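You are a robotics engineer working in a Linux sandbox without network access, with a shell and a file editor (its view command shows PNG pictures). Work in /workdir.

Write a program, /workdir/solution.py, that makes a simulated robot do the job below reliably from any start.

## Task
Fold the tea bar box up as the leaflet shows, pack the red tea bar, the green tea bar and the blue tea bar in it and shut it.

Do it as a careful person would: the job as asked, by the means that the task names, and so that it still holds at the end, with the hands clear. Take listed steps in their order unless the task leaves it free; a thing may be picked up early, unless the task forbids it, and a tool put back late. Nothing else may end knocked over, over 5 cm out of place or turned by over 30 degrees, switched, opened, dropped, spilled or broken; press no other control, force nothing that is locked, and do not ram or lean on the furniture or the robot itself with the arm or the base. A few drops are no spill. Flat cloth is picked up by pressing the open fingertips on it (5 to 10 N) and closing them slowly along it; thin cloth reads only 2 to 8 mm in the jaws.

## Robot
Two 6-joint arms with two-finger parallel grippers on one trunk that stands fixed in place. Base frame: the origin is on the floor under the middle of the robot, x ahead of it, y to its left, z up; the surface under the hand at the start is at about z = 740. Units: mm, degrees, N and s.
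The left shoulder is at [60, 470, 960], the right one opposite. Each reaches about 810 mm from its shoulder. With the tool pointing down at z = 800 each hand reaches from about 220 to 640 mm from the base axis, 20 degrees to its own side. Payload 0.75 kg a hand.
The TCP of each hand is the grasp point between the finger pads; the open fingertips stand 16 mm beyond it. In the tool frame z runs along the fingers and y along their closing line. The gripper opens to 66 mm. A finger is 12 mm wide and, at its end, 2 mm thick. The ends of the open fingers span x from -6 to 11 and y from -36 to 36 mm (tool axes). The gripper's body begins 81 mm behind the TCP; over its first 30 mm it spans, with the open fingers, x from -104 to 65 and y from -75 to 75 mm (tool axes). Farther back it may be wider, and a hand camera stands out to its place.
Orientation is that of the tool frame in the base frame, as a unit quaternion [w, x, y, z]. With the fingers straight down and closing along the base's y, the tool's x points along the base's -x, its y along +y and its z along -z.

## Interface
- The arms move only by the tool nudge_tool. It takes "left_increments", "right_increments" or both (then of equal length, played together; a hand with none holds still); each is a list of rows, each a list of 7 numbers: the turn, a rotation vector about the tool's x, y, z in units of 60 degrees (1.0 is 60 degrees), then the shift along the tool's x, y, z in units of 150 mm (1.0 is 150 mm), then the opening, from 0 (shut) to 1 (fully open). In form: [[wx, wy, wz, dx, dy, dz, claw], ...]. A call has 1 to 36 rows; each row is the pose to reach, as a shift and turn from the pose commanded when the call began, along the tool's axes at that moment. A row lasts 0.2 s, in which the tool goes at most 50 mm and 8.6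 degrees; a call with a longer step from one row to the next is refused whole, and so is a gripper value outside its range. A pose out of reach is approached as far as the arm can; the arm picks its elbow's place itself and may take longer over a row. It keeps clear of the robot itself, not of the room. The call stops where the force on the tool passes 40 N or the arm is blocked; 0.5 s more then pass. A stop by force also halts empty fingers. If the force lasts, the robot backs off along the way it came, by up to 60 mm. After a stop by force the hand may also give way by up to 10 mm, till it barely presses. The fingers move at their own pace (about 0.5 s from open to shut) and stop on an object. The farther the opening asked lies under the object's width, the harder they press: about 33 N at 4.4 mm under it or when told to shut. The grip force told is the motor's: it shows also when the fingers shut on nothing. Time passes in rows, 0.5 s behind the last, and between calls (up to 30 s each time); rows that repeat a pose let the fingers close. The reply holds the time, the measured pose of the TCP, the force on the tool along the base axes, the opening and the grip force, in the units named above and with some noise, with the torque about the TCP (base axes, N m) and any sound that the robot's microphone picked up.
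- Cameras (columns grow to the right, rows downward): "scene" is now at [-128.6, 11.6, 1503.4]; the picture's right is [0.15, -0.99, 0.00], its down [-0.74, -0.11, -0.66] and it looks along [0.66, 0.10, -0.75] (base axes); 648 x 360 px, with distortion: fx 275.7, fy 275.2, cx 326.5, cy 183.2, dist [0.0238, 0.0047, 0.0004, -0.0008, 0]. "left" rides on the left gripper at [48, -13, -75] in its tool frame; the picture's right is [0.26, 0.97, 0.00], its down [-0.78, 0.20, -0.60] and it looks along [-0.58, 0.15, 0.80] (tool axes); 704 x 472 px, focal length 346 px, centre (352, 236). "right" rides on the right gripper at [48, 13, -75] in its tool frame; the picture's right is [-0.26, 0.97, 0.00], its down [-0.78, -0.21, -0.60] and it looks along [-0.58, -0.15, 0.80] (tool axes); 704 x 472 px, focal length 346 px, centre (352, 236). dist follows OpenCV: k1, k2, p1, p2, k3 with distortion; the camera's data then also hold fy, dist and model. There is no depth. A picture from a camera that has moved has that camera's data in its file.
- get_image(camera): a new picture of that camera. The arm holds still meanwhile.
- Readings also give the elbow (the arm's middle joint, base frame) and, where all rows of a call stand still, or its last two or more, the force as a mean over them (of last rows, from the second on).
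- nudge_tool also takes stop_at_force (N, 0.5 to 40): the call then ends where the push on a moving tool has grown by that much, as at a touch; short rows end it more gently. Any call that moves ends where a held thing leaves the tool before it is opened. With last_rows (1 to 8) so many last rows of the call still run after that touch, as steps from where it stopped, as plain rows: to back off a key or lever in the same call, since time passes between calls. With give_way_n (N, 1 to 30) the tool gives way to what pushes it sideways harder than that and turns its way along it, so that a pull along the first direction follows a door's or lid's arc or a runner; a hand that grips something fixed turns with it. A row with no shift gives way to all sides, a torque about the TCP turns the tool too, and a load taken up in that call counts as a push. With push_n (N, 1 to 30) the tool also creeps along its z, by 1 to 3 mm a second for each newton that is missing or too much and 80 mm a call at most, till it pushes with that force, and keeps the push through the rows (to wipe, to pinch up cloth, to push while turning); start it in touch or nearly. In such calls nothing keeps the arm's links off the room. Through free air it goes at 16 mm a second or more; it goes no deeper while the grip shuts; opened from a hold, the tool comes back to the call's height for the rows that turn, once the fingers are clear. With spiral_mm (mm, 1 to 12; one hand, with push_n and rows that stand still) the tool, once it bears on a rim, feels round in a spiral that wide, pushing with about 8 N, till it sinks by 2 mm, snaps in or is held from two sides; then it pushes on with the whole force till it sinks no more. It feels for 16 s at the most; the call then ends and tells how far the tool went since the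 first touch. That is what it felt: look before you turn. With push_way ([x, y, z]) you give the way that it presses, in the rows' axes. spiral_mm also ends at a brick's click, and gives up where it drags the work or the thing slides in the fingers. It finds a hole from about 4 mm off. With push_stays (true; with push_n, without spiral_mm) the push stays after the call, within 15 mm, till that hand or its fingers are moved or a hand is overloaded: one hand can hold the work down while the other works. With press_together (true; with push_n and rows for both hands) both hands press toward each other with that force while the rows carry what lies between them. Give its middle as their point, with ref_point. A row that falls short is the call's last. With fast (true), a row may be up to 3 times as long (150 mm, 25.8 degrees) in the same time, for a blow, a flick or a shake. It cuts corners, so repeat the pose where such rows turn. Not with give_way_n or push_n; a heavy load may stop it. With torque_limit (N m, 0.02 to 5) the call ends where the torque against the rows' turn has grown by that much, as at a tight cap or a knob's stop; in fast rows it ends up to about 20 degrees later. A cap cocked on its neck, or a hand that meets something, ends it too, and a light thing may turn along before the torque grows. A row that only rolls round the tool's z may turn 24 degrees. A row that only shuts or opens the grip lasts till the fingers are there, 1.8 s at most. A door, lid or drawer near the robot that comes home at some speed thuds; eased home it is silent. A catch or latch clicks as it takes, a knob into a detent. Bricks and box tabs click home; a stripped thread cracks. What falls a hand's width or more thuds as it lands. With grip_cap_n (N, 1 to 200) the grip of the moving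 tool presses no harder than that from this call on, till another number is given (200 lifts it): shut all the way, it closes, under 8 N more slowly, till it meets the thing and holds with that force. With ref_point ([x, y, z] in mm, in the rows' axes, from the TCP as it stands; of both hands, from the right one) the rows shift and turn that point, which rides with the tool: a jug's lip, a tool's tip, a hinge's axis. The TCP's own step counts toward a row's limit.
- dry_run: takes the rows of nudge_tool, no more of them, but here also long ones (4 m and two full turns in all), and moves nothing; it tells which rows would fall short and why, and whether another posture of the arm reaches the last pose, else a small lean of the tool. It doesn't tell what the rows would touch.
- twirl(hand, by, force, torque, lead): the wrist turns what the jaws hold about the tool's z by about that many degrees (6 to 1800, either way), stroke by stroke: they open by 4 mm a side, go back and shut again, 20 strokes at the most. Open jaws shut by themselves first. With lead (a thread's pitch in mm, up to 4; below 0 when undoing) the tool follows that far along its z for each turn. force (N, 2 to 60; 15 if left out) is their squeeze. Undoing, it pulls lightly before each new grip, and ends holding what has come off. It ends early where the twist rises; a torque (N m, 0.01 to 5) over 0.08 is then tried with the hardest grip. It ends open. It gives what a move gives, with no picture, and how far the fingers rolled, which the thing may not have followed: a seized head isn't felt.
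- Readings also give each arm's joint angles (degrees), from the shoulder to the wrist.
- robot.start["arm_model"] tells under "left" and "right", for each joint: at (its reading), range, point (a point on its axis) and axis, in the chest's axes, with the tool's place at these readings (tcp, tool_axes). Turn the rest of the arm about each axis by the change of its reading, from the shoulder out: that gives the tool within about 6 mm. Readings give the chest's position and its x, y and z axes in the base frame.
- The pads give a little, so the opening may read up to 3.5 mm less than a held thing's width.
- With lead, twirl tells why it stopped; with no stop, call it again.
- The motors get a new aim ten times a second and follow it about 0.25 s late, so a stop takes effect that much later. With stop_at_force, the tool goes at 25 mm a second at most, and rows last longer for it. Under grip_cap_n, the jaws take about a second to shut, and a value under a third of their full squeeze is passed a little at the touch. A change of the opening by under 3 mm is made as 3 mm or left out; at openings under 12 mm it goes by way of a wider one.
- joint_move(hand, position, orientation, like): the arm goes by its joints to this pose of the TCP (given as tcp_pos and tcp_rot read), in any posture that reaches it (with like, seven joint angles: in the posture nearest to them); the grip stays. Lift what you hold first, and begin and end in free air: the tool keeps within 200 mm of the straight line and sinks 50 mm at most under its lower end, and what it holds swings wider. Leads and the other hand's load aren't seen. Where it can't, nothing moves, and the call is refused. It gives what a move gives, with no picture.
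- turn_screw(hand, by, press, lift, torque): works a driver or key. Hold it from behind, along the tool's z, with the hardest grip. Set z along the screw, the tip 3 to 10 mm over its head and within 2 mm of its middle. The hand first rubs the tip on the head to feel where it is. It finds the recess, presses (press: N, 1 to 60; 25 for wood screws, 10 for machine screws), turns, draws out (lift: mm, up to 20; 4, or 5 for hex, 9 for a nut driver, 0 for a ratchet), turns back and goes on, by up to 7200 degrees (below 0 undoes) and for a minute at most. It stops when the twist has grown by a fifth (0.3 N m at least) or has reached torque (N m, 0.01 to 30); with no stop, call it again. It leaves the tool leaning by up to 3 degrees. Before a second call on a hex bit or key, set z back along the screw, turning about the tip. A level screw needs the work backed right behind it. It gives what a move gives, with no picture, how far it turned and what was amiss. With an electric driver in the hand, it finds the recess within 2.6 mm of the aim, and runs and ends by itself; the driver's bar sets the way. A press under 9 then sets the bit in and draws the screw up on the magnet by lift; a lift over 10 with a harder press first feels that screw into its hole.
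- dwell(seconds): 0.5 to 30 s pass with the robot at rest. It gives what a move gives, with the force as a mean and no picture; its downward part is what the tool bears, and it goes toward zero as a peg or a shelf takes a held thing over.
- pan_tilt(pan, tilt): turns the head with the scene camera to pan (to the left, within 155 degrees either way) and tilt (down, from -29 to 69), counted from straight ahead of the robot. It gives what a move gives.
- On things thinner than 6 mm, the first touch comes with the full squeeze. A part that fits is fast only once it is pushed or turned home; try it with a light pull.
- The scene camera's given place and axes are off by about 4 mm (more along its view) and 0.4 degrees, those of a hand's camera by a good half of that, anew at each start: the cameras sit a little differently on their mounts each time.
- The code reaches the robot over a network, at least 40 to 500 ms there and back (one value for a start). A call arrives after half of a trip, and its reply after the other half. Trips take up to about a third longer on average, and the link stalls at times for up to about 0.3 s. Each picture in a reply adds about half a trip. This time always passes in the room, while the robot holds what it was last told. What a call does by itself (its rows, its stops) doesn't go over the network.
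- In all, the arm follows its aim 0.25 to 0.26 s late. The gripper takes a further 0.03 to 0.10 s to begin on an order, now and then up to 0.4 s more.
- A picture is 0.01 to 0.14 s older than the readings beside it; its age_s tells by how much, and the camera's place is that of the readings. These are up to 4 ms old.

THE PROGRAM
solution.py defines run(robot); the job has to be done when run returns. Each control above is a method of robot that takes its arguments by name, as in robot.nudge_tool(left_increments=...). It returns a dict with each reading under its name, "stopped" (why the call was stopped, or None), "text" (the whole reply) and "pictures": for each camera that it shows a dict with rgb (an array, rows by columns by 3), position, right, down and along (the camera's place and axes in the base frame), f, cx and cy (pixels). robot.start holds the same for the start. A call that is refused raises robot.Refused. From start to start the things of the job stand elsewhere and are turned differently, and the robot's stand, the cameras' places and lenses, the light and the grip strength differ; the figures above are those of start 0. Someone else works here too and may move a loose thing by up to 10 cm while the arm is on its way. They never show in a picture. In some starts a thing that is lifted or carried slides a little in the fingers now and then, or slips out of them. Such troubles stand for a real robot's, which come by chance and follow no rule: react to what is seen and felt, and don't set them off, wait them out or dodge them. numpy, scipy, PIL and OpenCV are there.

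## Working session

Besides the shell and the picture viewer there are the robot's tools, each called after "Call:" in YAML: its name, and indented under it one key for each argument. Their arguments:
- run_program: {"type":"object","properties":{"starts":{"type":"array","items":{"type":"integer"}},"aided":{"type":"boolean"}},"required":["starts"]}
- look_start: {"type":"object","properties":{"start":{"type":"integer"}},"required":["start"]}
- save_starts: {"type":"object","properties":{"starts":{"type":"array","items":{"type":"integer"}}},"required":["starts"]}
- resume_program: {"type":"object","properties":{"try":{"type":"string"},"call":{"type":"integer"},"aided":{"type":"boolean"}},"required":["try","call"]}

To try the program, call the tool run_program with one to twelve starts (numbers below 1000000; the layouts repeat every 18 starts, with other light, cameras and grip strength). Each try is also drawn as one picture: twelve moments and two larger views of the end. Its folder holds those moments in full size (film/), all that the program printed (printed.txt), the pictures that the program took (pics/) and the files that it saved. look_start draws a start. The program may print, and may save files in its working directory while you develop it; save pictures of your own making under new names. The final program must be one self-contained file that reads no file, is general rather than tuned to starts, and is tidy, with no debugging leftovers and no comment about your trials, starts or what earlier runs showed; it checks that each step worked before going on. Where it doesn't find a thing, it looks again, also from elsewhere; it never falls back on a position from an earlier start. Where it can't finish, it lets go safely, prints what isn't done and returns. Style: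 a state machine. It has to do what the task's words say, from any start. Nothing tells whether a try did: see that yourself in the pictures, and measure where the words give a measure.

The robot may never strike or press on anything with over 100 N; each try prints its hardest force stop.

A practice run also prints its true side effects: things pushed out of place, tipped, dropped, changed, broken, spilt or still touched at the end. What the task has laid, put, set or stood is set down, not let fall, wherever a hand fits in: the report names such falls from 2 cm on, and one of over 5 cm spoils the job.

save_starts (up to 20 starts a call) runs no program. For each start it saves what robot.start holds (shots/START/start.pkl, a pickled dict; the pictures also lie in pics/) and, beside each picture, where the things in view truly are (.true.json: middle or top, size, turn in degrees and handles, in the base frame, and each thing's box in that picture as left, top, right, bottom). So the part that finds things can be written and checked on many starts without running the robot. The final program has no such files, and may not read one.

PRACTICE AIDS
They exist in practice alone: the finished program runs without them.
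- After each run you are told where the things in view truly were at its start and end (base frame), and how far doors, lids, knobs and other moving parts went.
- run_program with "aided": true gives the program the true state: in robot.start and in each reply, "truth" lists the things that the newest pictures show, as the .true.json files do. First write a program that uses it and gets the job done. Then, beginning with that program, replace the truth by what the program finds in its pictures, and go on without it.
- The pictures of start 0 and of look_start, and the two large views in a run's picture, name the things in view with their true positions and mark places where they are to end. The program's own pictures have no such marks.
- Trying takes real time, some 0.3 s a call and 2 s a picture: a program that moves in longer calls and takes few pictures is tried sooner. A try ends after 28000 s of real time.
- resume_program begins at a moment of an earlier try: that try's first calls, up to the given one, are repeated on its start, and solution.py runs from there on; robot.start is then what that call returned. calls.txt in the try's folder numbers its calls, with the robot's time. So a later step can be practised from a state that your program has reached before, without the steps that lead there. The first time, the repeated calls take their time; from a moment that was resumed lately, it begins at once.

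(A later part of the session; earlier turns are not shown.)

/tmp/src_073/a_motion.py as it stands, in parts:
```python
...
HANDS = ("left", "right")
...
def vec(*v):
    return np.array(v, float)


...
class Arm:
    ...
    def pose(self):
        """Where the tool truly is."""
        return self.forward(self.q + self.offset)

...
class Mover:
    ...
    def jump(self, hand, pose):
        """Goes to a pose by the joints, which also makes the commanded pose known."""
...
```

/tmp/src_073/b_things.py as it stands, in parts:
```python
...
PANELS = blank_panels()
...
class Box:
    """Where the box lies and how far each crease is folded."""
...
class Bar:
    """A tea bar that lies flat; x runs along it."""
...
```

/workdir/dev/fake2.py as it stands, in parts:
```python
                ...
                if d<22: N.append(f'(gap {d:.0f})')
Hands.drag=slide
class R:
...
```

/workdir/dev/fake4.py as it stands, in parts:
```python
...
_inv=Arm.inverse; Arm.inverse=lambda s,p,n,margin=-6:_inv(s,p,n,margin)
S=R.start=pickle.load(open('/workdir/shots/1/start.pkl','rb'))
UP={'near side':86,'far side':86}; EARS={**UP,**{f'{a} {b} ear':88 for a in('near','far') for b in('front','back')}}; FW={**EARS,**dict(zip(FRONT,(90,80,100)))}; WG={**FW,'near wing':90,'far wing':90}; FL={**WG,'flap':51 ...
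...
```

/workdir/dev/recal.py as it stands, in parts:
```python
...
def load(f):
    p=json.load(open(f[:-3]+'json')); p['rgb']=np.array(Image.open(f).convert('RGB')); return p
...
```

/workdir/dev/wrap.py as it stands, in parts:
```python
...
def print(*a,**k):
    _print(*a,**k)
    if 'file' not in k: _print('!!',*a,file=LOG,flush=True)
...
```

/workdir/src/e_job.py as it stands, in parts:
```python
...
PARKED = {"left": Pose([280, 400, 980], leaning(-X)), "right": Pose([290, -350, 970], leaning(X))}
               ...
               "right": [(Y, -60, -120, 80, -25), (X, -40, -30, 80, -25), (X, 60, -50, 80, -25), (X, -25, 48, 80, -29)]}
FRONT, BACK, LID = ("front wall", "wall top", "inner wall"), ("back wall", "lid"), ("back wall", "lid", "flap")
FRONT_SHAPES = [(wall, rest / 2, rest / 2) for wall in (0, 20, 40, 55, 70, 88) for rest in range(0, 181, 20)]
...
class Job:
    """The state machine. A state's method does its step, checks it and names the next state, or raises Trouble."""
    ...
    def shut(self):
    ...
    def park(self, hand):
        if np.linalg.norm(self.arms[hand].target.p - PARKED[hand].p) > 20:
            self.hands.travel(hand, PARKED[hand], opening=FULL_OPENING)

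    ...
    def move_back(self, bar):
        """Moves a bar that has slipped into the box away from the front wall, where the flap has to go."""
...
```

```bash
cd /workdir; sed -n '70,$p' dev/fake2.py; python3 - <<'E'
s=open('/workdir/dev/fake2.py').read()
i=s.index('for ',s.index('Hands.drag=slide'))
open('/tmp/head.py','w').write(s[:i])
E
```

```text
                d=min(cKDTree(o.pose@o.shape.points).query(lying(q)@t.shape.points)[0].min() for q in np.linspace(p,goal,20))
                if d<22: N.append(f'(gap {d:.0f})')
Hands.drag=slide
class R:
    Refused=KeyError
    def __getattr__(s,k): return lambda **a:s.start
for n in map(int,sys.argv[2:]):
    S=R.start=pickle.load(open(f'/workdir/shots/{n}/start.pkl','rb')); T=json.load(open(f'/workdir/shots/{n}/pics/000_scene.true.json'))['things']
    B=[t for t in T if t['name']=='tea bar']; BARS={c:Bar(c,[*t['centre'][:2],t['yaw']]) for c,t in zip(SLOTS,B)}; BARS0=[Bar('red',b.place) for b in BARS.values()]
    job=Job(R()); job.box=Box([*T[0]['centre'][:2],T[0]['yaw']]); W.clear(); N=[]; ROWS[:]=0,0
    if sys.argv[1]!='all': setattr(job,sys.argv[1],lambda:'done')
    print('==',n,end=' '); job.run(); print(' room',job.room,ROWS,*N)
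    for k,v in W.items(): print('    ',k,v)
```

```bash
cd /workdir; cat /tmp/head.py > /tmp/f5.py; cat >> /tmp/f5.py <<'E'
S=R.start=pickle.load(open('/workdir/shots/1/start.pkl','rb')); BARS0=[]; BARS={}; N=[]
A={k:90 for k in list(PANELS)[1:]}; A.update({'wall top':80,'inner wall':99,'flap':52})
for pl in ((382,-50,0),(354,-40,4),(396,-64,-4),(398,-62,4),(360,-62,-4)):
  for case in ('first','retry','lean','flat'):
    job=Job(R()); job.box=Box(pl,A); job.room=560; W.clear(); job.box.angles.update(zip(BACK,(51,50) if case=='retry' else (41,2)))
    for h in HANDS: job.hands.jump(h,PARKED[h])
    try:
        if case in('first','retry'): job.shut()
        else:
          for x in (-45,0,55): job.move_back(Bar('red',[*(job.box.pose@vec(x,-53 if case=='lean' else -19,0))[:2],90])); job.park('right')
    except Trouble as t: print('TROUBLE',t)
    print(pl,case,{k.replace('shut/',''):v for k,v in W.items() if set(v)-{'box','tips'} or 'move' in k or 'feel' in k or 'swing' in k})
E
python3 /tmp/f5.py
```

```text
(382, -50, 0) first {'tuck_lid/swing_lid': {'box': 1}}
(382, -50, 0) retry {'tuck_lid/swing_lid': {'box': 0}}
(382, -50, 0) lean {}
(382, -50, 0) flat {}
(354, -40, 4) first {'tuck_lid/swing_lid': {'box': 1}}
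(354, -40, 4) retry {'tuck_lid/swing_lid': {'box': 0}}
(354, -40, 4) lean {}
(354, -40, 4) flat {}
(396, -64, -4) first {'tuck_lid/swing_lid': {'box': 1}}
(396, -64, -4) retry {'tuck_lid/swing_lid': {'box': 0}}
(396, -64, -4) lean {}
(396, -64, -4) flat {}
(398, -62, 4) first {'tuck_lid/swing_lid': {'box': 1}}
(398, -62, 4) retry {'tuck_lid/swing_lid': {'box': 0}}
(398, -62, 4) lean {}
(398, -62, 4) flat {}
(360, -62, -4) first {'tuck_lid/swing_lid': {'box': 1}}
(360, -62, -4) retry {'tuck_lid/swing_lid': {'box': 0}}
(360, -62, -4) lean {}
(360, -62, -4) flat {}
```

```bash
cd /workdir; dev/mk.sh final; cp -r src /tmp/src_074; diff /tmp/src_073/e_job.py src/e_job.py | grep '^>' | cut -c3- | head -120; python3 -m pyflakes solution.py 2>&1 | head
```

```text
                bar = min(bars, key=lambda packed: self.in_box(packed)[1])
                if self.in_box(bar)[1] > -13:
                    return "shut"
                self.move_back(bar)
            elif self.grip_for(bar) is None or any(bar.is_hemmed_by(other) for other in others):
        if self.lid_angle() < 168:
        self.feel_lid()
        # If the finger is held up, it has pressed too near to the crease or too far from it, and tries beside that.
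        reach = 7 - 2 * (self.failures["front_wall"] % 2)
        for step, force in ((3, 20), (-6, 24), (0, 24)):
            bend(7, 90, 45, 25, reach, -53, 0, 0)
            bend(6, 90, 88, 30, reach, -53, 0, force)
            outward, upward = across.split(arm.miss)
            if upward < 4:
                break
            reach += step if outward > -1 else -3
    def on_lid(self, wall, lid, share=1.0):
        """The left hand's pose and opening with one fingertip on the lid; with a share of 0, right at its crease.
        Toward the end of the lid's swing the other fingertip lies against the back wall."""
        line = 120.6 + share * np.interp(total, [95, 125, 145, 182], [98, 52, 51, 58])
        opening = share * np.interp(total, [100, 140], [0, 64])
    def swing_lid(self):
        """Stands the back wall up and swings the lid over, till its wings are between the sides. A lid that has been
        creased is pushed at its crease first, lest the wings come down on the back ears."""
        hands, out = self.hands, self.box.pose.R @ Y
        wall, lid = first = [self.box.angles[name] for name in BACK]
        if lid > 30:
            start, lid = self.behind_lid(first, 130, -10), min(lid, 52)
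            path = [*np.linspace((wall, lid, 0), (89, lid, 0), 7), *np.linspace((89, lid, 0), (89, 67, 1), 7)[1:]]
        else:
            start = self.behind_lid(first, 30, -10)
            path = angle_path([first, (80, lid + 8), (89, lid + 30), (89, 67)], 6)
        hands.approach("left", start.shifted(50 * out + 10 * Z), 0, 50 * Z, within=5)
        hands.go("left", start, mm=20)
        poses, openings = zip(*(self.on_lid(*key) for key in path))
        hands.play("left", poses + poses[-1:], openings[:1] + openings, [-2 * Z - out] * (len(poses) + 1))
        hands.insist("left", 2, 12)
        if self.arms["left"].miss[2] > 7:
            raise Trouble("a wing has caught on the rim")

        """The left hand brings the lid down and backs the box, while the right one guides the flap in."""
        rest, out, lead = np.clip(box.angles["flap"], 30, 50), box.pose.R @ Y, -3.0
            y, z = box.profile(LID, (89, lid, flap), 249.2 + np.interp(flap, [40, 75, 106], [24, 26, 31]))
            return front(71.6 + y + lead, max(z, 54.5))
        self.swing_lid()
        hands.go("right", front(-105, 35), front(-105, 95), on_flap(67, rest - 22), free=True)
                 for lid, flap, push in np.linspace((67, rest - 10, -1), (69, 106, 6), 9))
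        for _ in range(4):
            together((lid, 6, on_flap(min(lid, 77), 106), 6) for lid in (71, 73, 75, 77, 79, 81))
            if left.miss[2] < 0.5:
                break
            lead += 2.5  # The flap has landed on the front wall: the lid is eased up, and the flap pushed farther in.
            together((lid, 3, on_flap(max(lid, 70), 106), 6) for lid in (77, 74, 71, 69, 69))
        else:
            raise Trouble("the flap does not pass the front wall")
                 for lid, back, push in ((82, 1, 6), (83, 3, 3), (84, 8, 0)))
    def feel_lid(self):
        """Touches the lid's front edge, which lies a little under the front wall's top once the flap is home."""
        y, z = self.box.profile(BACK, (87.5, 95), 232)
        self.hands.press("right", self.box.pose @ fingertip(vec(0, 71.6 + y, z), Z, leaning(X, 0, -10), 40), 10, 40)
        self.hands.lift("right", 110)
        self.aside("right")

    def in_box(self, bar):
        """Where a bar's middle lies in the box's frame."""
        return (self.box.pose.inverse() @ bar.pose.p)[:2]

        return (abs(self.in_box(bar)) < (78, 72)).all()

    def move_back(self, bar):
        """Moves a bar that has slipped into the box away from the front wall, where the flap has to go."""
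        hands, (x, y) = self.hands, self.in_box(bar)
        if y < -32:  # It leans on the wall and, being raised, looks farther away than it is.
            start, end = (self.box.pose @ fingertip(vec(np.clip(x - 18, -55, 55), along, 53), Z, leaning(X, 0, -20), 20)
                          for along in (-130, -40))
            hands.approach("right", start, 20)
            hands.go("right", end, mm=8)
            hands.lift("right", 110)
        else:
            goal = bar.place + self.box.pose.R @ ((4 - y) * Y)
            hands.drag({"right": hands.drag_path("right", bar, [(CARD + BAR[2]) * Z], goal, 14)}, 14, 6)
python3.13: No module named pyflakes
```

Call:
run_program:
  starts: [324,326,327,328,329,331,332,333,336,338,340,341]

```text
start 324: the program ran to its end; ended at 819 s after 472 calls; force stops 0; side effects: none; picture: runs/074_start324/film.png
truly, at the start (base frame, mm): tea bar box middle [400.0, 58.0, 741.0], turned -9.0 degrees; tea bar middle [568.0, -317.0, 749.0], turned 29.0 degrees; tea bar box inside top [400.0, 60.0, 743.0], turned -9.0 degrees; tea bar middle [413.0, -242.0, 749.0], turned 169.0 degrees; tea bar middle [632.0, -202.0, 749.0], turned -165.0 degrees; tea bar box left side middle [292.0, 74.0, 741.0], turned to 0.0 degrees (shut 90.0, open 0.0); tea bar box front wall middle [386.0, -35.0, 741.0], turned to -0.0 degrees (shut 90.0, open 0.0); tea bar box back wall middle [414.0, 151.0, 741.0], turned to -0.0 degrees (shut 90.0, open 0.0); tea bar box left front ear middle [278.0, -21.0, 741.0], turned to -0.0 degrees (shut 90.0, open 0.0); tea bar box left back ear middle [306.0, 167.0, 741.0], turned to 0.0 degrees (shut 90.0, open 0.0); tea bar box wall top middle [382.0, -61.0, 741.0], turned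 to -0.0 degrees (shut 90.0, open 0.0); tea bar box inner wall middle [378.0, -86.0, 741.0], turned to 0.0 degrees (shut 90.0, open 0.0); tea bar box right side middle [508.0, 41.0, 741.0], turned to 0.0 degrees (shut 90.0, open 0.0); tea bar box right front ear middle [493.0, -54.0, 741.0], turned to -0.0 degrees (shut 90.0, open 0.0); tea bar box right back ear middle [522.0, 134.0, 741.0], turned to 0.0 degrees (shut 90.0, open 0.0); tea bar box lid middle [428.0, 239.0, 741.0], turned to -0.0 degrees (shut 90.0, open 0.0)
truly, at the end (base frame, mm): tea bar box middle [387.0, -57.0, 741.0], turned 3.0 degrees; tea bar box wall top middle [390.0, -126.0, 787.0], turned to 81.6 degrees (shut 90.0, open 0.0); tea bar box inner wall middle [390.0, -122.0, 765.0], turned to 97.4 degrees (shut 90.0, open 0.0); tea bar box lid flap middle [390.0, -117.0, 762.0], turned to 84.2 degrees (shut 90.0, open 0.0); tea bar box back wall middle [383.0, 15.0, 764.0], turned to 87.4 degrees (shut 90.0, open 0.0); tea bar box right back ear middle [444.0, 14.0, 764.0], turned to 89.8 degrees (shut 90.0, open 0.0); tea bar box lid middle [386.0, -50.0, 783.0], turned to 95.4 degrees (shut 90.0, open 0.0); tea bar box left side middle [300.0, -62.0, 764.0], turned to 89.7 degrees (shut 90.0, open 0.0); tea bar box right side middle [473.0, -53.0, 764.0], turned to 89.7 degrees (shut 90.0, open 0.0); tea bar box right lid wing middle [469.0, -48.0, 766.0], turned to 88.5 degrees (shut 90.0, open 0.0)
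truly, parts that move: tea bar box left side turns from 90 (shut) to 0 (open) degrees: 0 at the start, 0 to 159.7 on the way, 89.7 at the end; tea bar box front wall turns from 90 (shut) to 0 (open) degrees: -0 at the start, -0.1 to 92.9 on the way, 89.4 at the end; tea bar box back wall turns from 90 (shut) to 0 (open) degrees: -0 at the start, -0.1 to 90.6 on the way, 87.4 at the end; tea bar box left front ear turns from 90 (shut) to 0 (open) degrees: -0 at the start, -72.1 to 156.2 on the way, 89.6 at the end; tea bar box left back ear turns from 90 (shut) to 0 (open) degrees: 0 at the start, -72.1 to 172 on the way, 91.4 at the end; tea bar box wall top turns from 90 (shut) to 0 (open) degrees: -0 at the start, -0.1 to 98.5 on the way, 81.6 at the end; tea bar box inner wall turns from 90 (shut) to 0 (open) degrees: 0 at the start, 0 to 108.9 on the way, 97.4 at the end; tea bar box right side turns from 90 (shut) to 0 (open) degrees: 0 at the start, 0 to 156 on the way, 89.7 at the end
The box is folded, packed and shut.

start 326: the program ran to its end; ended at 754 s after 404 calls; force stops 0; side effects: none; picture: runs/074_start326/film.png
truly, at the start (base frame, mm): tea bar box middle [389.0, 95.0, 741.0], turned -15.0 degrees; tea bar middle [337.0, -179.0, 749.0], turned 78.0 degrees; tea bar box inside top [389.0, 97.0, 743.0], turned -15.0 degrees; tea bar middle [648.0, -231.0, 749.0], turned -93.0 degrees; tea bar middle [455.0, -183.0, 749.0], turned 139.0 degrees; tea bar box left side middle [283.0, 123.0, 741.0], turned to 0.0 degrees (shut 90.0, open 0.0); tea bar box front wall middle [364.0, 4.0, 741.0], turned to -0.0 degrees (shut 90.0, open 0.0); tea bar box left front ear middle [258.0, 30.0, 741.0], turned to -0.0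 degrees (shut 90.0, open 0.0); tea bar box inner wall middle [351.0, -46.0, 741.0], turned to 0.0 degrees (shut 90.0, open 0.0); tea bar box back wall middle [413.0, 186.0, 741.0], turned to -0.0 degrees (shut 90.0, open 0.0); tea bar box left back ear middle [308.0, 214.0, 741.0], turned to 0.0 degrees (shut 90.0, open 0.0); tea bar box wall top middle [358.0, -21.0, 741.0], turned to -0.0 degrees (shut 90.0, open 0.0); tea bar box right side middle [494.0, 67.0, 741.0], turned to 0.0 degrees (shut 90.0, open 0.0); tea bar box right front ear middle [469.0, -27.0, 741.0], turned to -0.0 degrees (shut 90.0, open 0.0); tea bar box right back ear middle [518.0, 157.0, 741.0], turned to 0.0 degrees (shut 90.0, open 0.0); tea bar box lid middle [436.0, 272.0, 741.0], turned to -0.0 degrees (shut 90.0, open 0.0)
truly, at the end (base frame, mm): tea bar box middle [382.0, -60.0, 741.0], turned 1.0 degrees; tea bar box wall top middle [382.0, -128.0, 787.0], turned to 80.4 degrees (shut 90.0, open 0.0); tea bar box inner wall middle [382.0, -124.0, 765.0], turned to 98.6 degrees (shut 90.0, open 0.0); tea bar box lid flap middle [382.0, -120.0, 762.0], turned to 84.1 degrees (shut 90.0, open 0.0); tea bar box back wall middle [381.0, 13.0, 764.0], turned to 87.4 degrees (shut 90.0, open 0.0); tea bar box lid middle [381.0, -53.0, 783.0], turned to 95.4 degrees (shut 90.0, open 0.0); tea bar box right back ear middle [441.0, 10.0, 763.0], turned to 89.4 degrees (shut 90.0, open 0.0); tea bar box left side middle [295.0, -61.0, 764.0], turned to 89.7 degrees (shut 90.0, open 0.0); tea bar box right side middle [468.0, -59.0, 764.0], turned to 91.0 degrees (shut 90.0, open 0.0); tea bar box right lid wing middle [463.0, -54.0, 766.0], turned to 91.7 degrees (shut 90.0, open 0.0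); leaflet middle [775.0, 182.0, 873.0], turned -77.0 degrees
truly, parts that move: tea bar box left side turns from 90 (shut) to 0 (open) degrees: 0 at the start, 0 to 153.2 on the way, 89.7 at the end; tea bar box front wall turns from 90 (shut) to 0 (open) degrees: -0 at the start, -0 to 92.4 on the way, 89.4 at the end; tea bar box left front ear turns from 90 (shut) to 0 (open) degrees: -0 at the start, -49.2 to 154.2 on the way, 89.6 at the end; tea bar box inner wall turns from 90 (shut) to 0 (open) degrees: 0 at the start, 0 to 108.9 on the way, 98.6 at the end; tea bar box back wall turns from 90 (shut) to 0 (open) degrees: -0 at the start, -1.2 to 90.6 on the way, 87.4 at the end; tea bar box left back ear turns from 90 (shut) to 0 (open) degrees: 0 at the start, -49.1 to 172 on the way, 92.1 at the end; tea bar box wall top turns from 90 (shut) to 0 (open) degrees: -0 at the start, -0.2 to 98.3 on the way, 80.4 at the end; tea bar box right side turns from 90 (shut) to 0 (open) degrees: 0 at the start, 0 to 159.4 on the way, 91 at the end
sliding the red bar: the right hand did not touch down where it should
The box is folded, packed and shut.

start 327: the program ran to its end; ended at 670 s after 408 calls; force stops 0; side effects: none; picture: runs/074_start327/film.png
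truly, at the start (base frame, mm): tea bar box middle [415.0, 97.0, 741.0], turned -14.0 degrees; tea bar middle [296.0, -107.0, 749.0], turned -26.0 degrees; tea bar box inside top [415.0, 99.0, 743.0], turned -14.0 degrees; tea bar middle [571.0, -37.0, 749.0], turned -122.0 degrees; tea bar middle [445.0, -132.0, 749.0], turned 116.0 degrees; tea bar box left side middle [309.0, 123.0, 741.0], turned to 0.0 degrees (shut 90.0, open 0.0); tea bar box left front ear middle [286.0, 29.0, 741.0], turned to -0.0 degrees (shut 90.0, open 0.0); tea bar box left back ear middle [331.0, 214.0, 741.0], turned to 0.0 degrees (shut 90.0, open 0.0); tea bar box inner wall middle [380.0, -45.0, 741.0], turned to 0.0 degrees (shut 90.0, open 0.0); tea bar box front wall middle [392.0, 5.0, 741.0], turned to -0.0 degrees (shut 90.0, open 0.0); tea bar box wall top middle [386.0, -20.0, 741.0], turned to -0.0 degrees (shut 90.0, open 0.0); tea bar box back wall middle [437.0, 189.0, 741.0], turned to -0.0 degrees (shut 90.0, open 0.0); tea bar box left lid wing middle [363.0, 301.0, 741.0], turned to 0.0 degrees (shut 90.0, open 0.0); tea bar box right front ear middle [498.0, -23.0, 741.0], turned to -0.0 degrees (shut 90.0, open 0.0); tea bar box right side middle [521.0, 71.0, 741.0], turned to 0.0 degrees (shut 90.0, open 0.0); tea bar box lid middle [458.0, 275.0, 741.0], turned to -0.0 degrees (shut 90.0, open 0.0)
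truly, at the end (base frame, mm): tea bar box middle [386.0, -52.0, 741.0], turned 3.0 degrees; tea bar box wall top middle [390.0, -120.0, 787.0], turned to 81.0 degrees (shut 90.0, open 0.0); tea bar box inner wall middle [390.0, -117.0, 765.0], turned to 98.1 degrees (shut 90.0, open 0.0); tea bar box lid flap middle [389.0, -112.0, 762.0], turned to 84.2 degrees (shut 90.0, open 0.0); tea bar box back wall middle [381.0, 21.0, 764.0], turned to 87.5 degrees (shut 90.0, open 0.0); tea bar box lid middle [385.0, -45.0, 783.0], turned to 95.4 degrees (shut 90.0, open 0.0); tea bar box right back ear middle [443.0, 20.0, 764.0], turned to 90.1 degrees (shut 90.0, open 0.0); tea bar box left side middle [299.0, -57.0, 764.0], turned to 89.7 degrees (shut 90.0, open 0.0); tea bar box right side middle [472.0, -47.0, 764.0], turned to 89.7 degrees (shut 90.0, open 0.0); tea bar box right lid wing middle [468.0, -42.0, 766.0], turned to 88.4 degrees (shut 90.0, open 0.0); leaflet middle [687.0, 341.0, 873.0], turned -74.0 degrees
truly, parts that move: tea bar box left side turns from 90 (shut) to 0 (open) degrees: 0 at the start, 0 to 154.6 on the way, 89.7 at the end; tea bar box left front ear turns from 90 (shut) to 0 (open) degrees: -0 at the start, -53.5 to 154 on the way, 89.6 at the end; tea bar box left back ear turns from 90 (shut) to 0 (open) degrees: 0 at the start, -53.5 to 172 on the way, 91.1 at the end; tea bar box inner wall turns from 90 (shut) to 0 (open) degrees: 0 at the start, 0 to 108.9 on the way, 98.1 at the end; tea bar box front wall turns from 90 (shut) to 0 (open) degrees: -0 at the start, -0.1 to 91.7 on the way, 89.4 at the end; tea bar box wall top turns from 90 (shut) to 0 (open) degrees: -0 at the start, -0.2 to 97.8 on the way, 81 at the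 end; tea bar box back wall turns from 90 (shut) to 0 (open) degrees: -0 at the start, -0.1 to 90.6 on the way, 87.5 at the end; tea bar box left lid wing turns from 90 (shut) to 0 (open) degrees: 0 at the start, 0 to 172 on the way, 88.6 at the end
The box is folded, packed and shut.

start 328: the program ran to its end; ended at 177 s after 120 calls; force stops 0; side effects: none; picture: runs/074_start328/film.png
truly, at the start (base frame, mm): tea bar box middle [404.0, 11.0, 741.0], turned -6.0 degrees; tea bar middle [405.0, -271.0, 749.0], turned 91.0 degrees; tea bar box inside top [405.0, 13.0, 743.0], turned -6.0 degrees; tea bar middle [597.0, -99.0, 749.0], turned -78.0 degrees; tea bar middle [518.0, -218.0, 749.0], turned -51.0 degrees; tea bar box left side middle [296.0, 22.0, 741.0], turned to 0.0 degrees (shut 90.0, open 0.0); tea bar box inner wall middle [390.0, -134.0, 741.0], turned to 0.0 degrees (shut 90.0, open 0.0); tea bar box left back ear middle [305.0, 115.0, 741.0], turned to 0.0 degrees (shut 90.0, open 0.0); tea bar box back wall middle [414.0, 105.0, 741.0], turned to -0.0 degrees (shut 90.0, open 0.0); tea bar box wall top middle [393.0, -109.0, 741.0], turned to -0.0 degrees (shut 90.0, open 0.0); tea bar box front wall middle [395.0, -83.0, 741.0], turned to -0.0 degrees (shut 90.0, open 0.0); tea bar box left front ear middle [286.0, -75.0, 741.0], turned to -0.0 degrees (shut 90.0, open 0.0); tea bar box right side middle [513.0, 0.0, 741.0], turned to 0.0 degrees (shut 90.0, open 0.0); tea bar box left lid wing middle [325.0, 206.0, 741.0], turned to 0.0 degrees (shut 90.0, open 0.0); tea bar box lid middle [423.0, 193.0, 741.0], turned to -0.0 degrees (shut 90.0, open 0.0); tea bar box right front ear middle [503.0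, -96.0, 741.0], turned to -0.0 degrees (shut 90.0, open 0.0)
truly, at the end (base frame, mm): tea bar box middle [404.0, 11.0, 741.0], turned -6.0 degrees; tea bar middle [405.0, -271.0, 749.0], turned 91.0 degrees; tea bar box inside top [405.0, 13.0, 743.0], turned -6.0 degrees; tea bar middle [597.0, -99.0, 749.0], turned -78.0 degrees; tea bar middle [518.0, -218.0, 749.0], turned -51.0 degrees; tea bar box lid flap middle [431.0, 277.0, 741.0], turned to 0.0 degrees (shut 90.0, open 0.0); tea bar box left lid wing middle [325.0, 206.0, 741.0], turned to 0.0 degrees (shut 90.0, open 0.0); tea bar box inner wall middle [390.0, -134.0, 741.0], turned to 0.0 degrees (shut 90.0, open 0.0); tea bar box lid middle [423.0, 193.0, 741.0], turned to -0.0 degrees (shut 90.0, open 0.0); tea bar box wall top middle [393.0, -109.0, 741.0], turned to -0.0 degrees (shut 90.0, open 0.0); tea bar box left front ear middle [286.0, -75.0, 741.0], turned to -0.0 degrees (shut 90.0, open 0.0); tea bar box front wall middle [395.0, -83.0, 741.0], turned to -0.0 degrees (shut 90.0, open 0.0); tea bar box left back ear middle [305.0, 115.0, 741.0], turned to 0.0 degrees (shut 90.0, open 0.0); tea bar box back wall middle [414.0, 105.0, 741.0], turned to -0.0 degrees (shut 90.0, open 0.0); tea bar box right lid wing middle [522.0, 186.0, 741.0], turned to 0.0 degrees (shut 90.0, open 0.0); tea bar box right front ear middle [503.0, -96.0, 741.0], turned to -0.0 degrees (shut 90.0, open 0.0)
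truly, parts that move: tea bar box left side turns from 90 (shut) to 0 (open) degrees: 0 at the start, 0 to 0 on the way, 0 at the end; tea bar box inner wall turns from 90 (shut) to 0 (open) degrees: 0 at the start, 0 to 0 on the way, 0 at the end; tea bar box left back ear turns from 90 (shut) to 0 (open) degrees: 0 at the start, 0 to 0 on the way, 0 at the end; tea bar box back wall turns from 90 (shut) to 0 (open) degrees: -0 at the start, -0 to -0 on the way, -0 at the end; tea bar box wall top turns from 90 (shut) to 0 (open) degrees: -0 at the start, -0 to -0 on the way, -0 at the end; tea bar box front wall turns from 90 (shut) to 0 (open) degrees: -0 at the start, -0 to -0 on the way, -0 at the end; tea bar box left front ear turns from 90 (shut) to 0 (open) degrees: -0 at the start, -0 to -0 on the way, -0 at the end; tea bar box right side turns from 90 (shut) to 0 (open) degrees: 0 at the start, 0 to 0 on the way, 0 at the end
survey: the right hand's pictures do not fit the flat box
survey: the right hand's pictures do not fit the flat box
survey: the right hand's pictures do not fit the flat box
survey: the right hand's pictures do not fit the flat box
survey: the right hand's pictures do not fit the flat box
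survey: the right hand's pictures do not fit the flat box
Not done: survey and what follows.

start 329: the program ran to its end; ended at 721 s after 378 calls; force stops 0; side effects: none; picture: runs/074_start329/film.png
truly, at the start (base frame, mm): tea bar box middle [411.0, 59.0, 741.0], turned 30.0 degrees; tea bar middle [351.0, -287.0, 749.0], turned 29.0 degrees; tea bar box inside top [410.0, 61.0, 743.0], turned 30.0 degrees; tea bar middle [475.0, -225.0, 749.0], turned -150.0 degrees; tea bar middle [623.0, -276.0, 749.0], turned -62.0 degrees; tea bar box left side middle [316.0, 5.0, 741.0], turned to 0.0 degrees (shut 90.0, open 0.0); tea bar box back wall middle [364.0, 141.0, 741.0], turned to -0.0 degrees (shut 90.0, open 0.0); tea bar box left back ear middle [269.0, 86.0, 741.0], turned to 0.0 degrees (shut 90.0, open 0.0); tea bar box front wall middle [457.0, -23.0, 741.0], turned to -0.0 degrees (shut 90.0, open 0.0); tea bar box left front ear middle [364.0, -79.0, 741.0], turned to -0.0 degrees (shut 90.0, open 0.0); tea bar box wall top middle [470.0, -45.0, 741.0], turned to -0.0 degrees (shut 90.0, open 0.0); tea bar box lid middle [319.0, 218.0, 741.0], turned to -0.0 degrees (shut 90.0, open 0.0); tea bar box right side middle [505.0, 113.0, 741.0], turned to 0.0 degrees (shut 90.0, open 0.0); tea bar box left lid wing middle [232.0, 171.0, 741.0], turned to 0.0 degrees (shut 90.0, open 0.0); tea bar box right back ear middle [458.0, 195.0, 741.0], turned to 0.0 degrees (shut 90.0, open 0.0); tea bar box inner wall middle [483.0, -67.0, 741.0], turned to 0.0 degrees (shut 90.0, open 0.0)
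truly, at the end (base frame, mm): tea bar box middle [392.0, -46.0, 741.0], turned 0.0 degrees; tea bar box wall top middle [391.0, -115.0, 787.0], turned to 80.6 degrees (shut 90.0, open 0.0); tea bar box front wall middle [391.0, -118.0, 764.0], turned to 89.4 degrees (shut 90.0, open 0.0); tea bar box inner wall middle [391.0, -111.0, 765.0], turned to 98.4 degrees (shut 90.0, open 0.0); tea bar box lid flap middle [391.0, -107.0, 762.0], turned to 84.2 degrees (shut 90.0, open 0.0); tea bar box back wall middle [392.0, 26.0, 764.0], turned to 87.4 degrees (shut 90.0, open 0.0); tea bar box right back ear middle [453.0, 22.0, 764.0], turned to 89.4 degrees (shut 90.0, open 0.0); tea bar box lid middle [392.0, -39.0, 783.0], turned to 95.4 degrees (shut 90.0, open 0.0); tea bar box right side middle [478.0, -47.0, 764.0], turned to 90.2 degrees (shut 90.0, open 0.0); tea bar box left side middle [305.0, -46.0, 764.0], turned to 89.7 degrees (shut 90.0, open 0.0); tea bar box right lid wing middle [473.0, -42.0, 766.0], turned to 92.5 degrees (shut 90.0, open 0.0); leaflet middle [764.0, 61.0, 873.0], turned -72.0 degrees
truly, parts that move: tea bar box left side turns from 90 (shut) to 0 (open) degrees: 0 at the start, 0 to 159.2 on the way, 89.7 at the end; tea bar box back wall turns from 90 (shut) to 0 (open) degrees: -0 at the start, -0.1 to 90.6 on the way, 87.4 at the end; tea bar box left back ear turns from 90 (shut) to 0 (open) degrees: 0 at the start, -72.6 to 172 on the way, 89.9 at the end; tea bar box front wall turns from 90 (shut) to 0 (open) degrees: -0 at the start, -0.1 to 91.5 on the way, 89.4 at the end; tea bar box left front ear turns from 90 (shut) to 0 (open) degrees: -0 at the start, -72.7 to 157.1 on the way, 89.6 at the end; tea bar box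 wall top turns from 90 (shut) to 0 (open) degrees: -0 at the start, -0.2 to 97.5 on the way, 80.6 at the end; tea bar box lid turns from 90 (shut) to 0 (open) degrees: -0 at the start, -0.1 to 95.4 on the way, 95.4 at the end; tea bar box right side turns from 90 (shut) to 0 (open) degrees: 0 at the start, 0 to 160.3 on the way, 90.2 at the end
sliding the blue bar: the right hand did not touch down where it should
The box is folded, packed and shut.

start 331: the program ran to its end; ended at 757 s after 414 calls; force stops 0; side effects: none; picture: runs/074_start331/film.png
truly, at the start (base frame, mm): tea bar box middle [277.0, 56.0, 741.0], turned 9.0 degrees; tea bar middle [394.0, -139.0, 749.0], turned -6.0 degrees; tea bar box inside top [277.0, 58.0, 743.0], turned 9.0 degrees; tea bar middle [454.0, -264.0, 749.0], turned -126.0 degrees; tea bar middle [543.0, -140.0, 749.0], turned -44.0 degrees; tea bar box right side middle [385.0, 74.0, 741.0], turned to 0.0 degrees (shut 90.0, open 0.0); tea bar box right back ear middle [370.0, 166.0, 741.0], turned to 0.0 degrees (shut 90.0, open 0.0); tea bar box back wall middle [262.0, 149.0, 741.0], turned to -0.0 degrees (shut 90.0, open 0.0); tea bar box inner wall middle [300.0, -88.0, 741.0], turned to 0.0 degrees (shut 90.0, open 0.0); tea bar box right front ear middle [400.0, -22.0, 741.0], turned to -0.0 degrees (shut 90.0, open 0.0); tea bar box front wall middle [292.0, -37.0, 741.0], turned to -0.0 degrees (shut 90.0, open 0.0); tea bar box wall top middle [296.0, -63.0, 741.0], turned to -0.0 degrees (shut 90.0, open 0.0); tea bar box right lid wing middle [345.0, 256.0, 741.0], turned to 0.0 degrees (shut 90.0, open 0.0); tea bar box lid middle [248.0, 237.0, 741.0], turned to 0.0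 degrees (shut 90.0, open 0.0); tea bar box lid flap middle [234.0, 320.0, 741.0], turned to 0.0 degrees (shut 90.0, open 0.0); leaflet middle [653.0, 244.0, 873.0], turned -77.0 degrees
truly, at the end (base frame, mm): tea bar box middle [384.0, -54.0, 741.0], turned 1.0 degrees; tea bar box inside top [384.0, -52.0, 743.0], turned 1.0 degrees; tea bar box wall top middle [386.0, -122.0, 787.0], turned to 80.6 degrees (shut 90.0, open 0.0); tea bar box inner wall middle [386.0, -119.0, 765.0], turned to 98.4 degrees (shut 90.0, open 0.0); tea bar box lid flap middle [386.0, -114.0, 762.0], turned to 84.2 degrees (shut 90.0, open 0.0); tea bar box back wall middle [383.0, 19.0, 764.0], turned to 87.4 degrees (shut 90.0, open 0.0); tea bar box lid middle [384.0, -47.0, 783.0], turned to 95.4 degrees (shut 90.0, open 0.0); tea bar box right back ear middle [444.0, 16.0, 764.0], turned to 89.4 degrees (shut 90.0, open 0.0); tea bar box left side middle [298.0, -55.0, 764.0], turned to 89.7 degrees (shut 90.0, open 0.0); leaflet middle [653.0, 244.0, 873.0], turned -77.0 degrees; tea bar box right side middle [471.0, -52.0, 764.0], turned to 90.3 degrees (shut 90.0, open 0.0); tea bar box right lid wing middle [467.0, -47.0, 766.0], turned to 89.4 degrees (shut 90.0, open 0.0); seconds bin middle [780.0, -310.0, 770.0], turned -93.0 degrees
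truly, parts that move: tea bar box right side turns from 90 (shut) to 0 (open) degrees: 0 at the start, 0 to 159.5 on the way, 90.3 at the end; tea bar box right back ear turns from 90 (shut) to 0 (open) degrees: 0 at the start, -72.6 to 172 on the way, 89.4 at the end; tea bar box back wall turns from 90 (shut) to 0 (open) degrees: -0 at the start, -0.1 to 90.7 on the way, 87.4 at the end; tea bar box inner wall turns from 90 (shut) to 0 (open) degrees: 0 at the start, 0 to 109.3 on the way, 98.4 at the end; tea bar box right front ear turns from 90 (shut) to 0 (open) degrees: -0 at the start, -35.1 to 155.6 on the way, 89.6 at the end; tea bar box front wall turns from 90 (shut) to 0 (open) degrees: -0 at the start, -0 to 92.3 on the way, 89.4 at the end; tea bar box wall top turns from 90 (shut) to 0 (open) degrees: -0 at the start, -0.2 to 97.9 on the way, 80.6 at the end; tea bar box right lid wing turns from 90 (shut) to 0 (open) degrees: 0 at the start, 0 to 172 on the way, 89.4 at the end
The box is folded, packed and shut.

start 332: the program ran to its end; ended at 781 s after 449 calls; force stops 0; side effects: none; picture: runs/074_start332/film.png
truly, at the start (base frame, mm): tea bar box middle [472.0, 231.0, 741.0], turned 12.0 degrees; tea bar middle [298.0, -79.0, 749.0], turned 153.0 degrees; tea bar box inside top [472.0, 233.0, 743.0], turned 12.0 degrees; tea bar middle [396.0, -75.0, 749.0], turned 69.0 degrees; tea bar middle [509.0, -235.0, 749.0], turned -148.0 degrees; tea bar box left side middle [365.0, 209.0, 741.0], turned to 0.0 degrees (shut 90.0, open 0.0); tea bar box left front ear middle [385.0, 114.0, 741.0], turned to -0.0 degrees (shut 90.0, open 0.0); tea bar box front wall middle [491.0, 139.0, 741.0], turned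 to -0.0 degrees (shut 90.0, open 0.0); tea bar box left back ear middle [346.0, 301.0, 741.0], turned to 0.0 degrees (shut 90.0, open 0.0); tea bar box wall top middle [497.0, 114.0, 741.0], turned to -0.0 degrees (shut 90.0, open 0.0); tea bar box inner wall middle [502.0, 89.0, 741.0], turned to 0.0 degrees (shut 90.0, open 0.0); tea bar box back wall middle [453.0, 324.0, 741.0], turned to -0.0 degrees (shut 90.0, open 0.0); tea bar box right side middle [579.0, 254.0, 741.0], turned to 0.0 degrees (shut 90.0, open 0.0); tea bar box left lid wing middle [337.0, 393.0, 741.0], turned to 0.0 degrees (shut 90.0, open 0.0); tea bar box right front ear middle [598.0, 159.0, 741.0], turned to -0.0 degrees (shut 90.0, open 0.0); tea bar box lid middle [434.0, 411.0, 741.0], turned to 0.0 degrees (shut 90.0, open 0.0)
truly, at the end (base frame, mm): tea bar box middle [379.0, -55.0, 741.0], turned 0.0 degrees; tea bar box wall top middle [378.0, -123.0, 787.0], turned to 80.0 degrees (shut 90.0, open 0.0); tea bar box front wall middle [378.0, -127.0, 764.0], turned to 89.4 degrees (shut 90.0, open 0.0); tea bar box inner wall middle [378.0, -120.0, 766.0], turned to 99.0 degrees (shut 90.0, open 0.0); tea bar box lid flap middle [378.0, -115.0, 762.0], turned to 84.3 degrees (shut 90.0, open 0.0); tea bar box back wall middle [379.0, 18.0, 764.0], turned to 87.5 degrees (shut 90.0, open 0.0); tea bar box lid middle [379.0, -48.0, 783.0], turned to 95.4 degrees (shut 90.0, open 0.0); tea bar box right back ear middle [440.0, 13.0, 764.0], turned to 90.3 degrees (shut 90.0, open 0.0); tea bar box left side middle [292.0, -55.0, 764.0], turned to 89.7 degrees (shut 90.0, open 0.0); tea bar box right side middle [465.0, -55.0, 764.0], turned to 89.7 degrees (shut 90.0, open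 0.0); tea bar box right lid wing middle [461.0, -50.0, 766.0], turned to 87.9 degrees (shut 90.0, open 0.0); leaflet middle [777.0, 227.0, 873.0], turned -89.0 degrees
truly, parts that move: tea bar box left side turns from 90 (shut) to 0 (open) degrees: 0 at the start, 0 to 160.3 on the way, 89.7 at the end; tea bar box left front ear turns from 90 (shut) to 0 (open) degrees: -0 at the start, -75.7 to 154.9 on the way, 89.6 at the end; tea bar box front wall turns from 90 (shut) to 0 (open) degrees: -0 at the start, -0.1 to 92.3 on the way, 89.4 at the end; tea bar box left back ear turns from 90 (shut) to 0 (open) degrees: 0 at the start, -75.7 to 172 on the way, 90.2 at the end; tea bar box wall top turns from 90 (shut) to 0 (open) degrees: -0 at the start, -0.2 to 97.9 on the way, 80 at the end; tea bar box inner wall turns from 90 (shut) to 0 (open) degrees: 0 at the start, 0 to 109.1 on the way, 99 at the end; tea bar box back wall turns from 90 (shut) to 0 (open) degrees: -0 at the start, -0.1 to 90.8 on the way, 87.5 at the end; tea bar box right side turns from 90 (shut) to 0 (open) degrees: 0 at the start, 0 to 154.9 on the way, 89.7 at the end
sliding the green bar: the right hand did not touch down where it should
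The blue bar has slipped out of the jaws.
The box is folded, packed and shut.

start 333: the program ran to its end; ended at 663 s after 387 calls; force stops 0; side effects: none; picture: runs/074_start333/film.png
truly, at the start (base frame, mm): tea bar box middle [405.0, 156.0, 741.0], turned -2.0 degrees; tea bar middle [278.0, -90.0, 749.0], turned 161.0 degrees; tea bar box inside top [405.0, 157.0, 743.0], turned -2.0 degrees; tea bar middle [435.0, -117.0, 749.0], turned -131.0 degrees; tea bar middle [584.0, -169.0, 749.0], turned 65.0 degrees; tea bar box left side middle [296.0, 159.0, 741.0], turned to 0.0 degrees (shut 90.0, open 0.0); tea bar box left front ear middle [294.0, 62.0, 741.0], turned to -0.0 degrees (shut 90.0, open 0.0); tea bar box inner wall middle [401.0, 10.0, 741.0], turned to 0.0 degrees (shut 90.0, open 0.0); tea bar box front wall middle [403.0, 61.0, 741.0], turned to -0.0 degrees (shut 90.0, open 0.0); tea bar box left back ear middle [299.0, 252.0, 741.0], turned to 0.0 degrees (shut 90.0, open 0.0); tea bar box wall top middle [402.0, 36.0, 741.0], turned to -0.0 degrees (shut 90.0, open 0.0); tea bar box back wall middle [408.0, 250.0, 741.0], turned to -0.0 degrees (shut 90.0, open 0.0); tea bar box right side middle [514.0, 153.0, 741.0], turned to 0.0 degrees (shut 90.0, open 0.0); tea bar box right front ear middle [512.0, 56.0, 741.0], turned to -0.0 degrees (shut 90.0, open 0.0); tea bar box left lid wing middle [311.0, 344.0, 741.0], turned to 0.0 degrees (shut 90.0, open 0.0); tea bar box lid middle [410.0, 339.0, 741.0], turned to -0.0 degrees (shut 90.0, open 0.0)
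truly, at the end (base frame, mm): tea bar box middle [387.0, -46.0, 741.0], turned -1.0 degrees; tea bar box wall top middle [386.0, -115.0, 787.0], turned to 81.4 degrees (shut 90.0, open 0.0); tea bar box inner wall middle [386.0, -111.0, 765.0], turned to 98.9 degrees (shut 90.0, open 0.0); tea bar box lid flap middle [386.0, -107.0, 762.0], turned to 82.5 degrees (shut 90.0, open 0.0); tea bar box back wall middle [389.0, 26.0, 764.0], turned to 87.4 degrees (shut 90.0, open 0.0); tea bar box lid middle [388.0, -39.0, 783.0], turned to 95.5 degrees (shut 90.0, open 0.0); tea bar box right back ear middle [450.0, 21.0, 764.0], turned to 89.4 degrees (shut 90.0, open 0.0); tea bar box right side middle [474.0, -48.0, 764.0], turned to 90.1 degrees (shut 90.0, open 0.0); tea bar box left side middle [301.0, -45.0, 764.0], turned to 89.7 degrees (shut 90.0, open 0.0); tea bar box right lid wing middle [470.0, -43.0, 766.0], turned to 87.7 degrees (shut 90.0, open 0.0); leaflet middle [712.0, 281.0, 873.0], turned -94.0 degrees
truly, parts that move: tea bar box left side turns from 90 (shut) to 0 (open) degrees: 0 at the start, 0 to 160.2 on the way, 89.7 at the end; tea bar box left front ear turns from 90 (shut) to 0 (open) degrees: -0 at the start, -75.7 to 156.3 on the way, 89.6 at the end; tea bar box inner wall turns from 90 (shut) to 0 (open) degrees: 0 at the start, 0 to 110 on the way, 98.9 at the end; tea bar box front wall turns from 90 (shut) to 0 (open) degrees: -0 at the start, -0.1 to 91.4 on the way, 89.5 at the end; tea bar box left back ear turns from 90 (shut) to 0 (open) degrees: 0 at the start, -75.7 to 172 on the way, 91.5 at the end; tea bar box wall top turns from 90 (shut) to 0 (open) degrees: -0 at the start, -0 to 97.7 on the way, 81.4 at the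 end; tea bar box back wall turns from 90 (shut) to 0 (open) degrees: -0 at the start, -0.1 to 90.6 on the way, 87.4 at the end; tea bar box right side turns from 90 (shut) to 0 (open) degrees: 0 at the start, 0 to 159.4 on the way, 90.1 at the end
The box is folded, packed and shut.

start 336: the program ran to its end; ended at 805 s after 440 calls; force stops 0; side effects: none; picture: runs/074_start336/film.png
truly, at the start (base frame, mm): tea bar box middle [347.0, 116.0, 741.0], turned -2.0 degrees; tea bar middle [232.0, -123.0, 749.0], turned 3.0 degrees; tea bar box inside top [347.0, 117.0, 743.0], turned -2.0 degrees; tea bar middle [384.0, -225.0, 749.0], turned 9.0 degrees; tea bar middle [487.0, -205.0, 749.0], turned -107.0 degrees; tea bar box front wall middle [343.0, 21.0, 741.0], turned to -0.0 degrees (shut 90.0, open 0.0); tea bar box left side middle [237.0, 120.0, 741.0], turned to 0.0 degrees (shut 90.0, open 0.0); tea bar box back wall middle [351.0, 210.0, 741.0], turned to -0.0 degrees (shut 90.0, open 0.0); tea bar box wall top middle [341.0, -4.0, 741.0], turned to -0.0 degrees (shut 90.0, open 0.0); tea bar box right side middle [456.0, 111.0, 741.0], turned to 0.0 degrees (shut 90.0, open 0.0); tea bar box left front ear middle [234.0, 24.0, 741.0], turned to -0.0 degrees (shut 90.0, open 0.0); tea bar box left back ear middle [242.0, 214.0, 741.0], turned to 0.0 degrees (shut 90.0, open 0.0); tea bar box inner wall middle [340.0, -30.0, 741.0], turned to 0.0 degrees (shut 90.0, open 0.0); tea bar box right front ear middle [451.0, 14.0, 741.0], turned to -0.0 degrees (shut 90.0, open 0.0); tea bar box right back ear middle [459.0, 205.0, 741.0], turned to 0.0 degrees (shut 90.0, open 0.0); tea bar box lid middle [354.0, 299.0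, 741.0], turned to -0.0 degrees (shut 90.0, open 0.0)
truly, at the end (base frame, mm): tea bar box middle [383.0, -49.0, 741.0], turned 2.0 degrees; tea bar box wall top middle [385.0, -118.0, 787.0], turned to 80.2 degrees (shut 90.0, open 0.0); tea bar box inner wall middle [385.0, -114.0, 766.0], turned to 98.8 degrees (shut 90.0, open 0.0); tea bar box lid flap middle [385.0, -110.0, 762.0], turned to 84.2 degrees (shut 90.0, open 0.0); tea bar box back wall middle [381.0, 23.0, 764.0], turned to 87.4 degrees (shut 90.0, open 0.0); tea bar box lid middle [383.0, -42.0, 783.0], turned to 95.4 degrees (shut 90.0, open 0.0); tea bar box right back ear middle [442.0, 21.0, 764.0], turned to 89.7 degrees (shut 90.0, open 0.0); tea bar box left side middle [296.0, -52.0, 764.0], turned to 89.7 degrees (shut 90.0, open 0.0); tea bar box right side middle [470.0, -47.0, 764.0], turned to 89.7 degrees (shut 90.0, open 0.0); tea bar box right lid wing middle [464.0, -42.0, 766.0], turned to 91.3 degrees (shut 90.0, open 0.0); leaflet middle [703.0, 114.0, 873.0], turned -79.0 degrees; seconds bin middle [780.0, -310.0, 770.0], turned -93.0 degrees
truly, parts that move: tea bar box front wall turns from 90 (shut) to 0 (open) degrees: -0 at the start, -0 to 92.6 on the way, 89.4 at the end; tea bar box left side turns from 90 (shut) to 0 (open) degrees: 0 at the start, 0 to 158.9 on the way, 89.7 at the end; tea bar box back wall turns from 90 (shut) to 0 (open) degrees: -0 at the start, -0.1 to 90.7 on the way, 87.4 at the end; tea bar box wall top turns from 90 (shut) to 0 (open) degrees: -0 at the start, -0.1 to 98 on the way, 80.2 at the end; tea bar box right side turns from 90 (shut) to 0 (open) degrees: 0 at the start, 0 to 156.2 on the way, 89.7 at the end; tea bar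 box left front ear turns from 90 (shut) to 0 (open) degrees: -0 at the start, -69 to 157.2 on the way, 89.6 at the end; tea bar box left back ear turns from 90 (shut) to 0 (open) degrees: 0 at the start, -69 to 172 on the way, 92 at the end; tea bar box inner wall turns from 90 (shut) to 0 (open) degrees: 0 at the start, 0 to 109.6 on the way, 98.8 at the end
front_wall: the front wall has slipped off the finger
The box is folded, packed and shut.

start 338: the program ran to its end; ended at 768 s after 400 calls; force stops 0; side effects: none; picture: runs/074_start338/film.png
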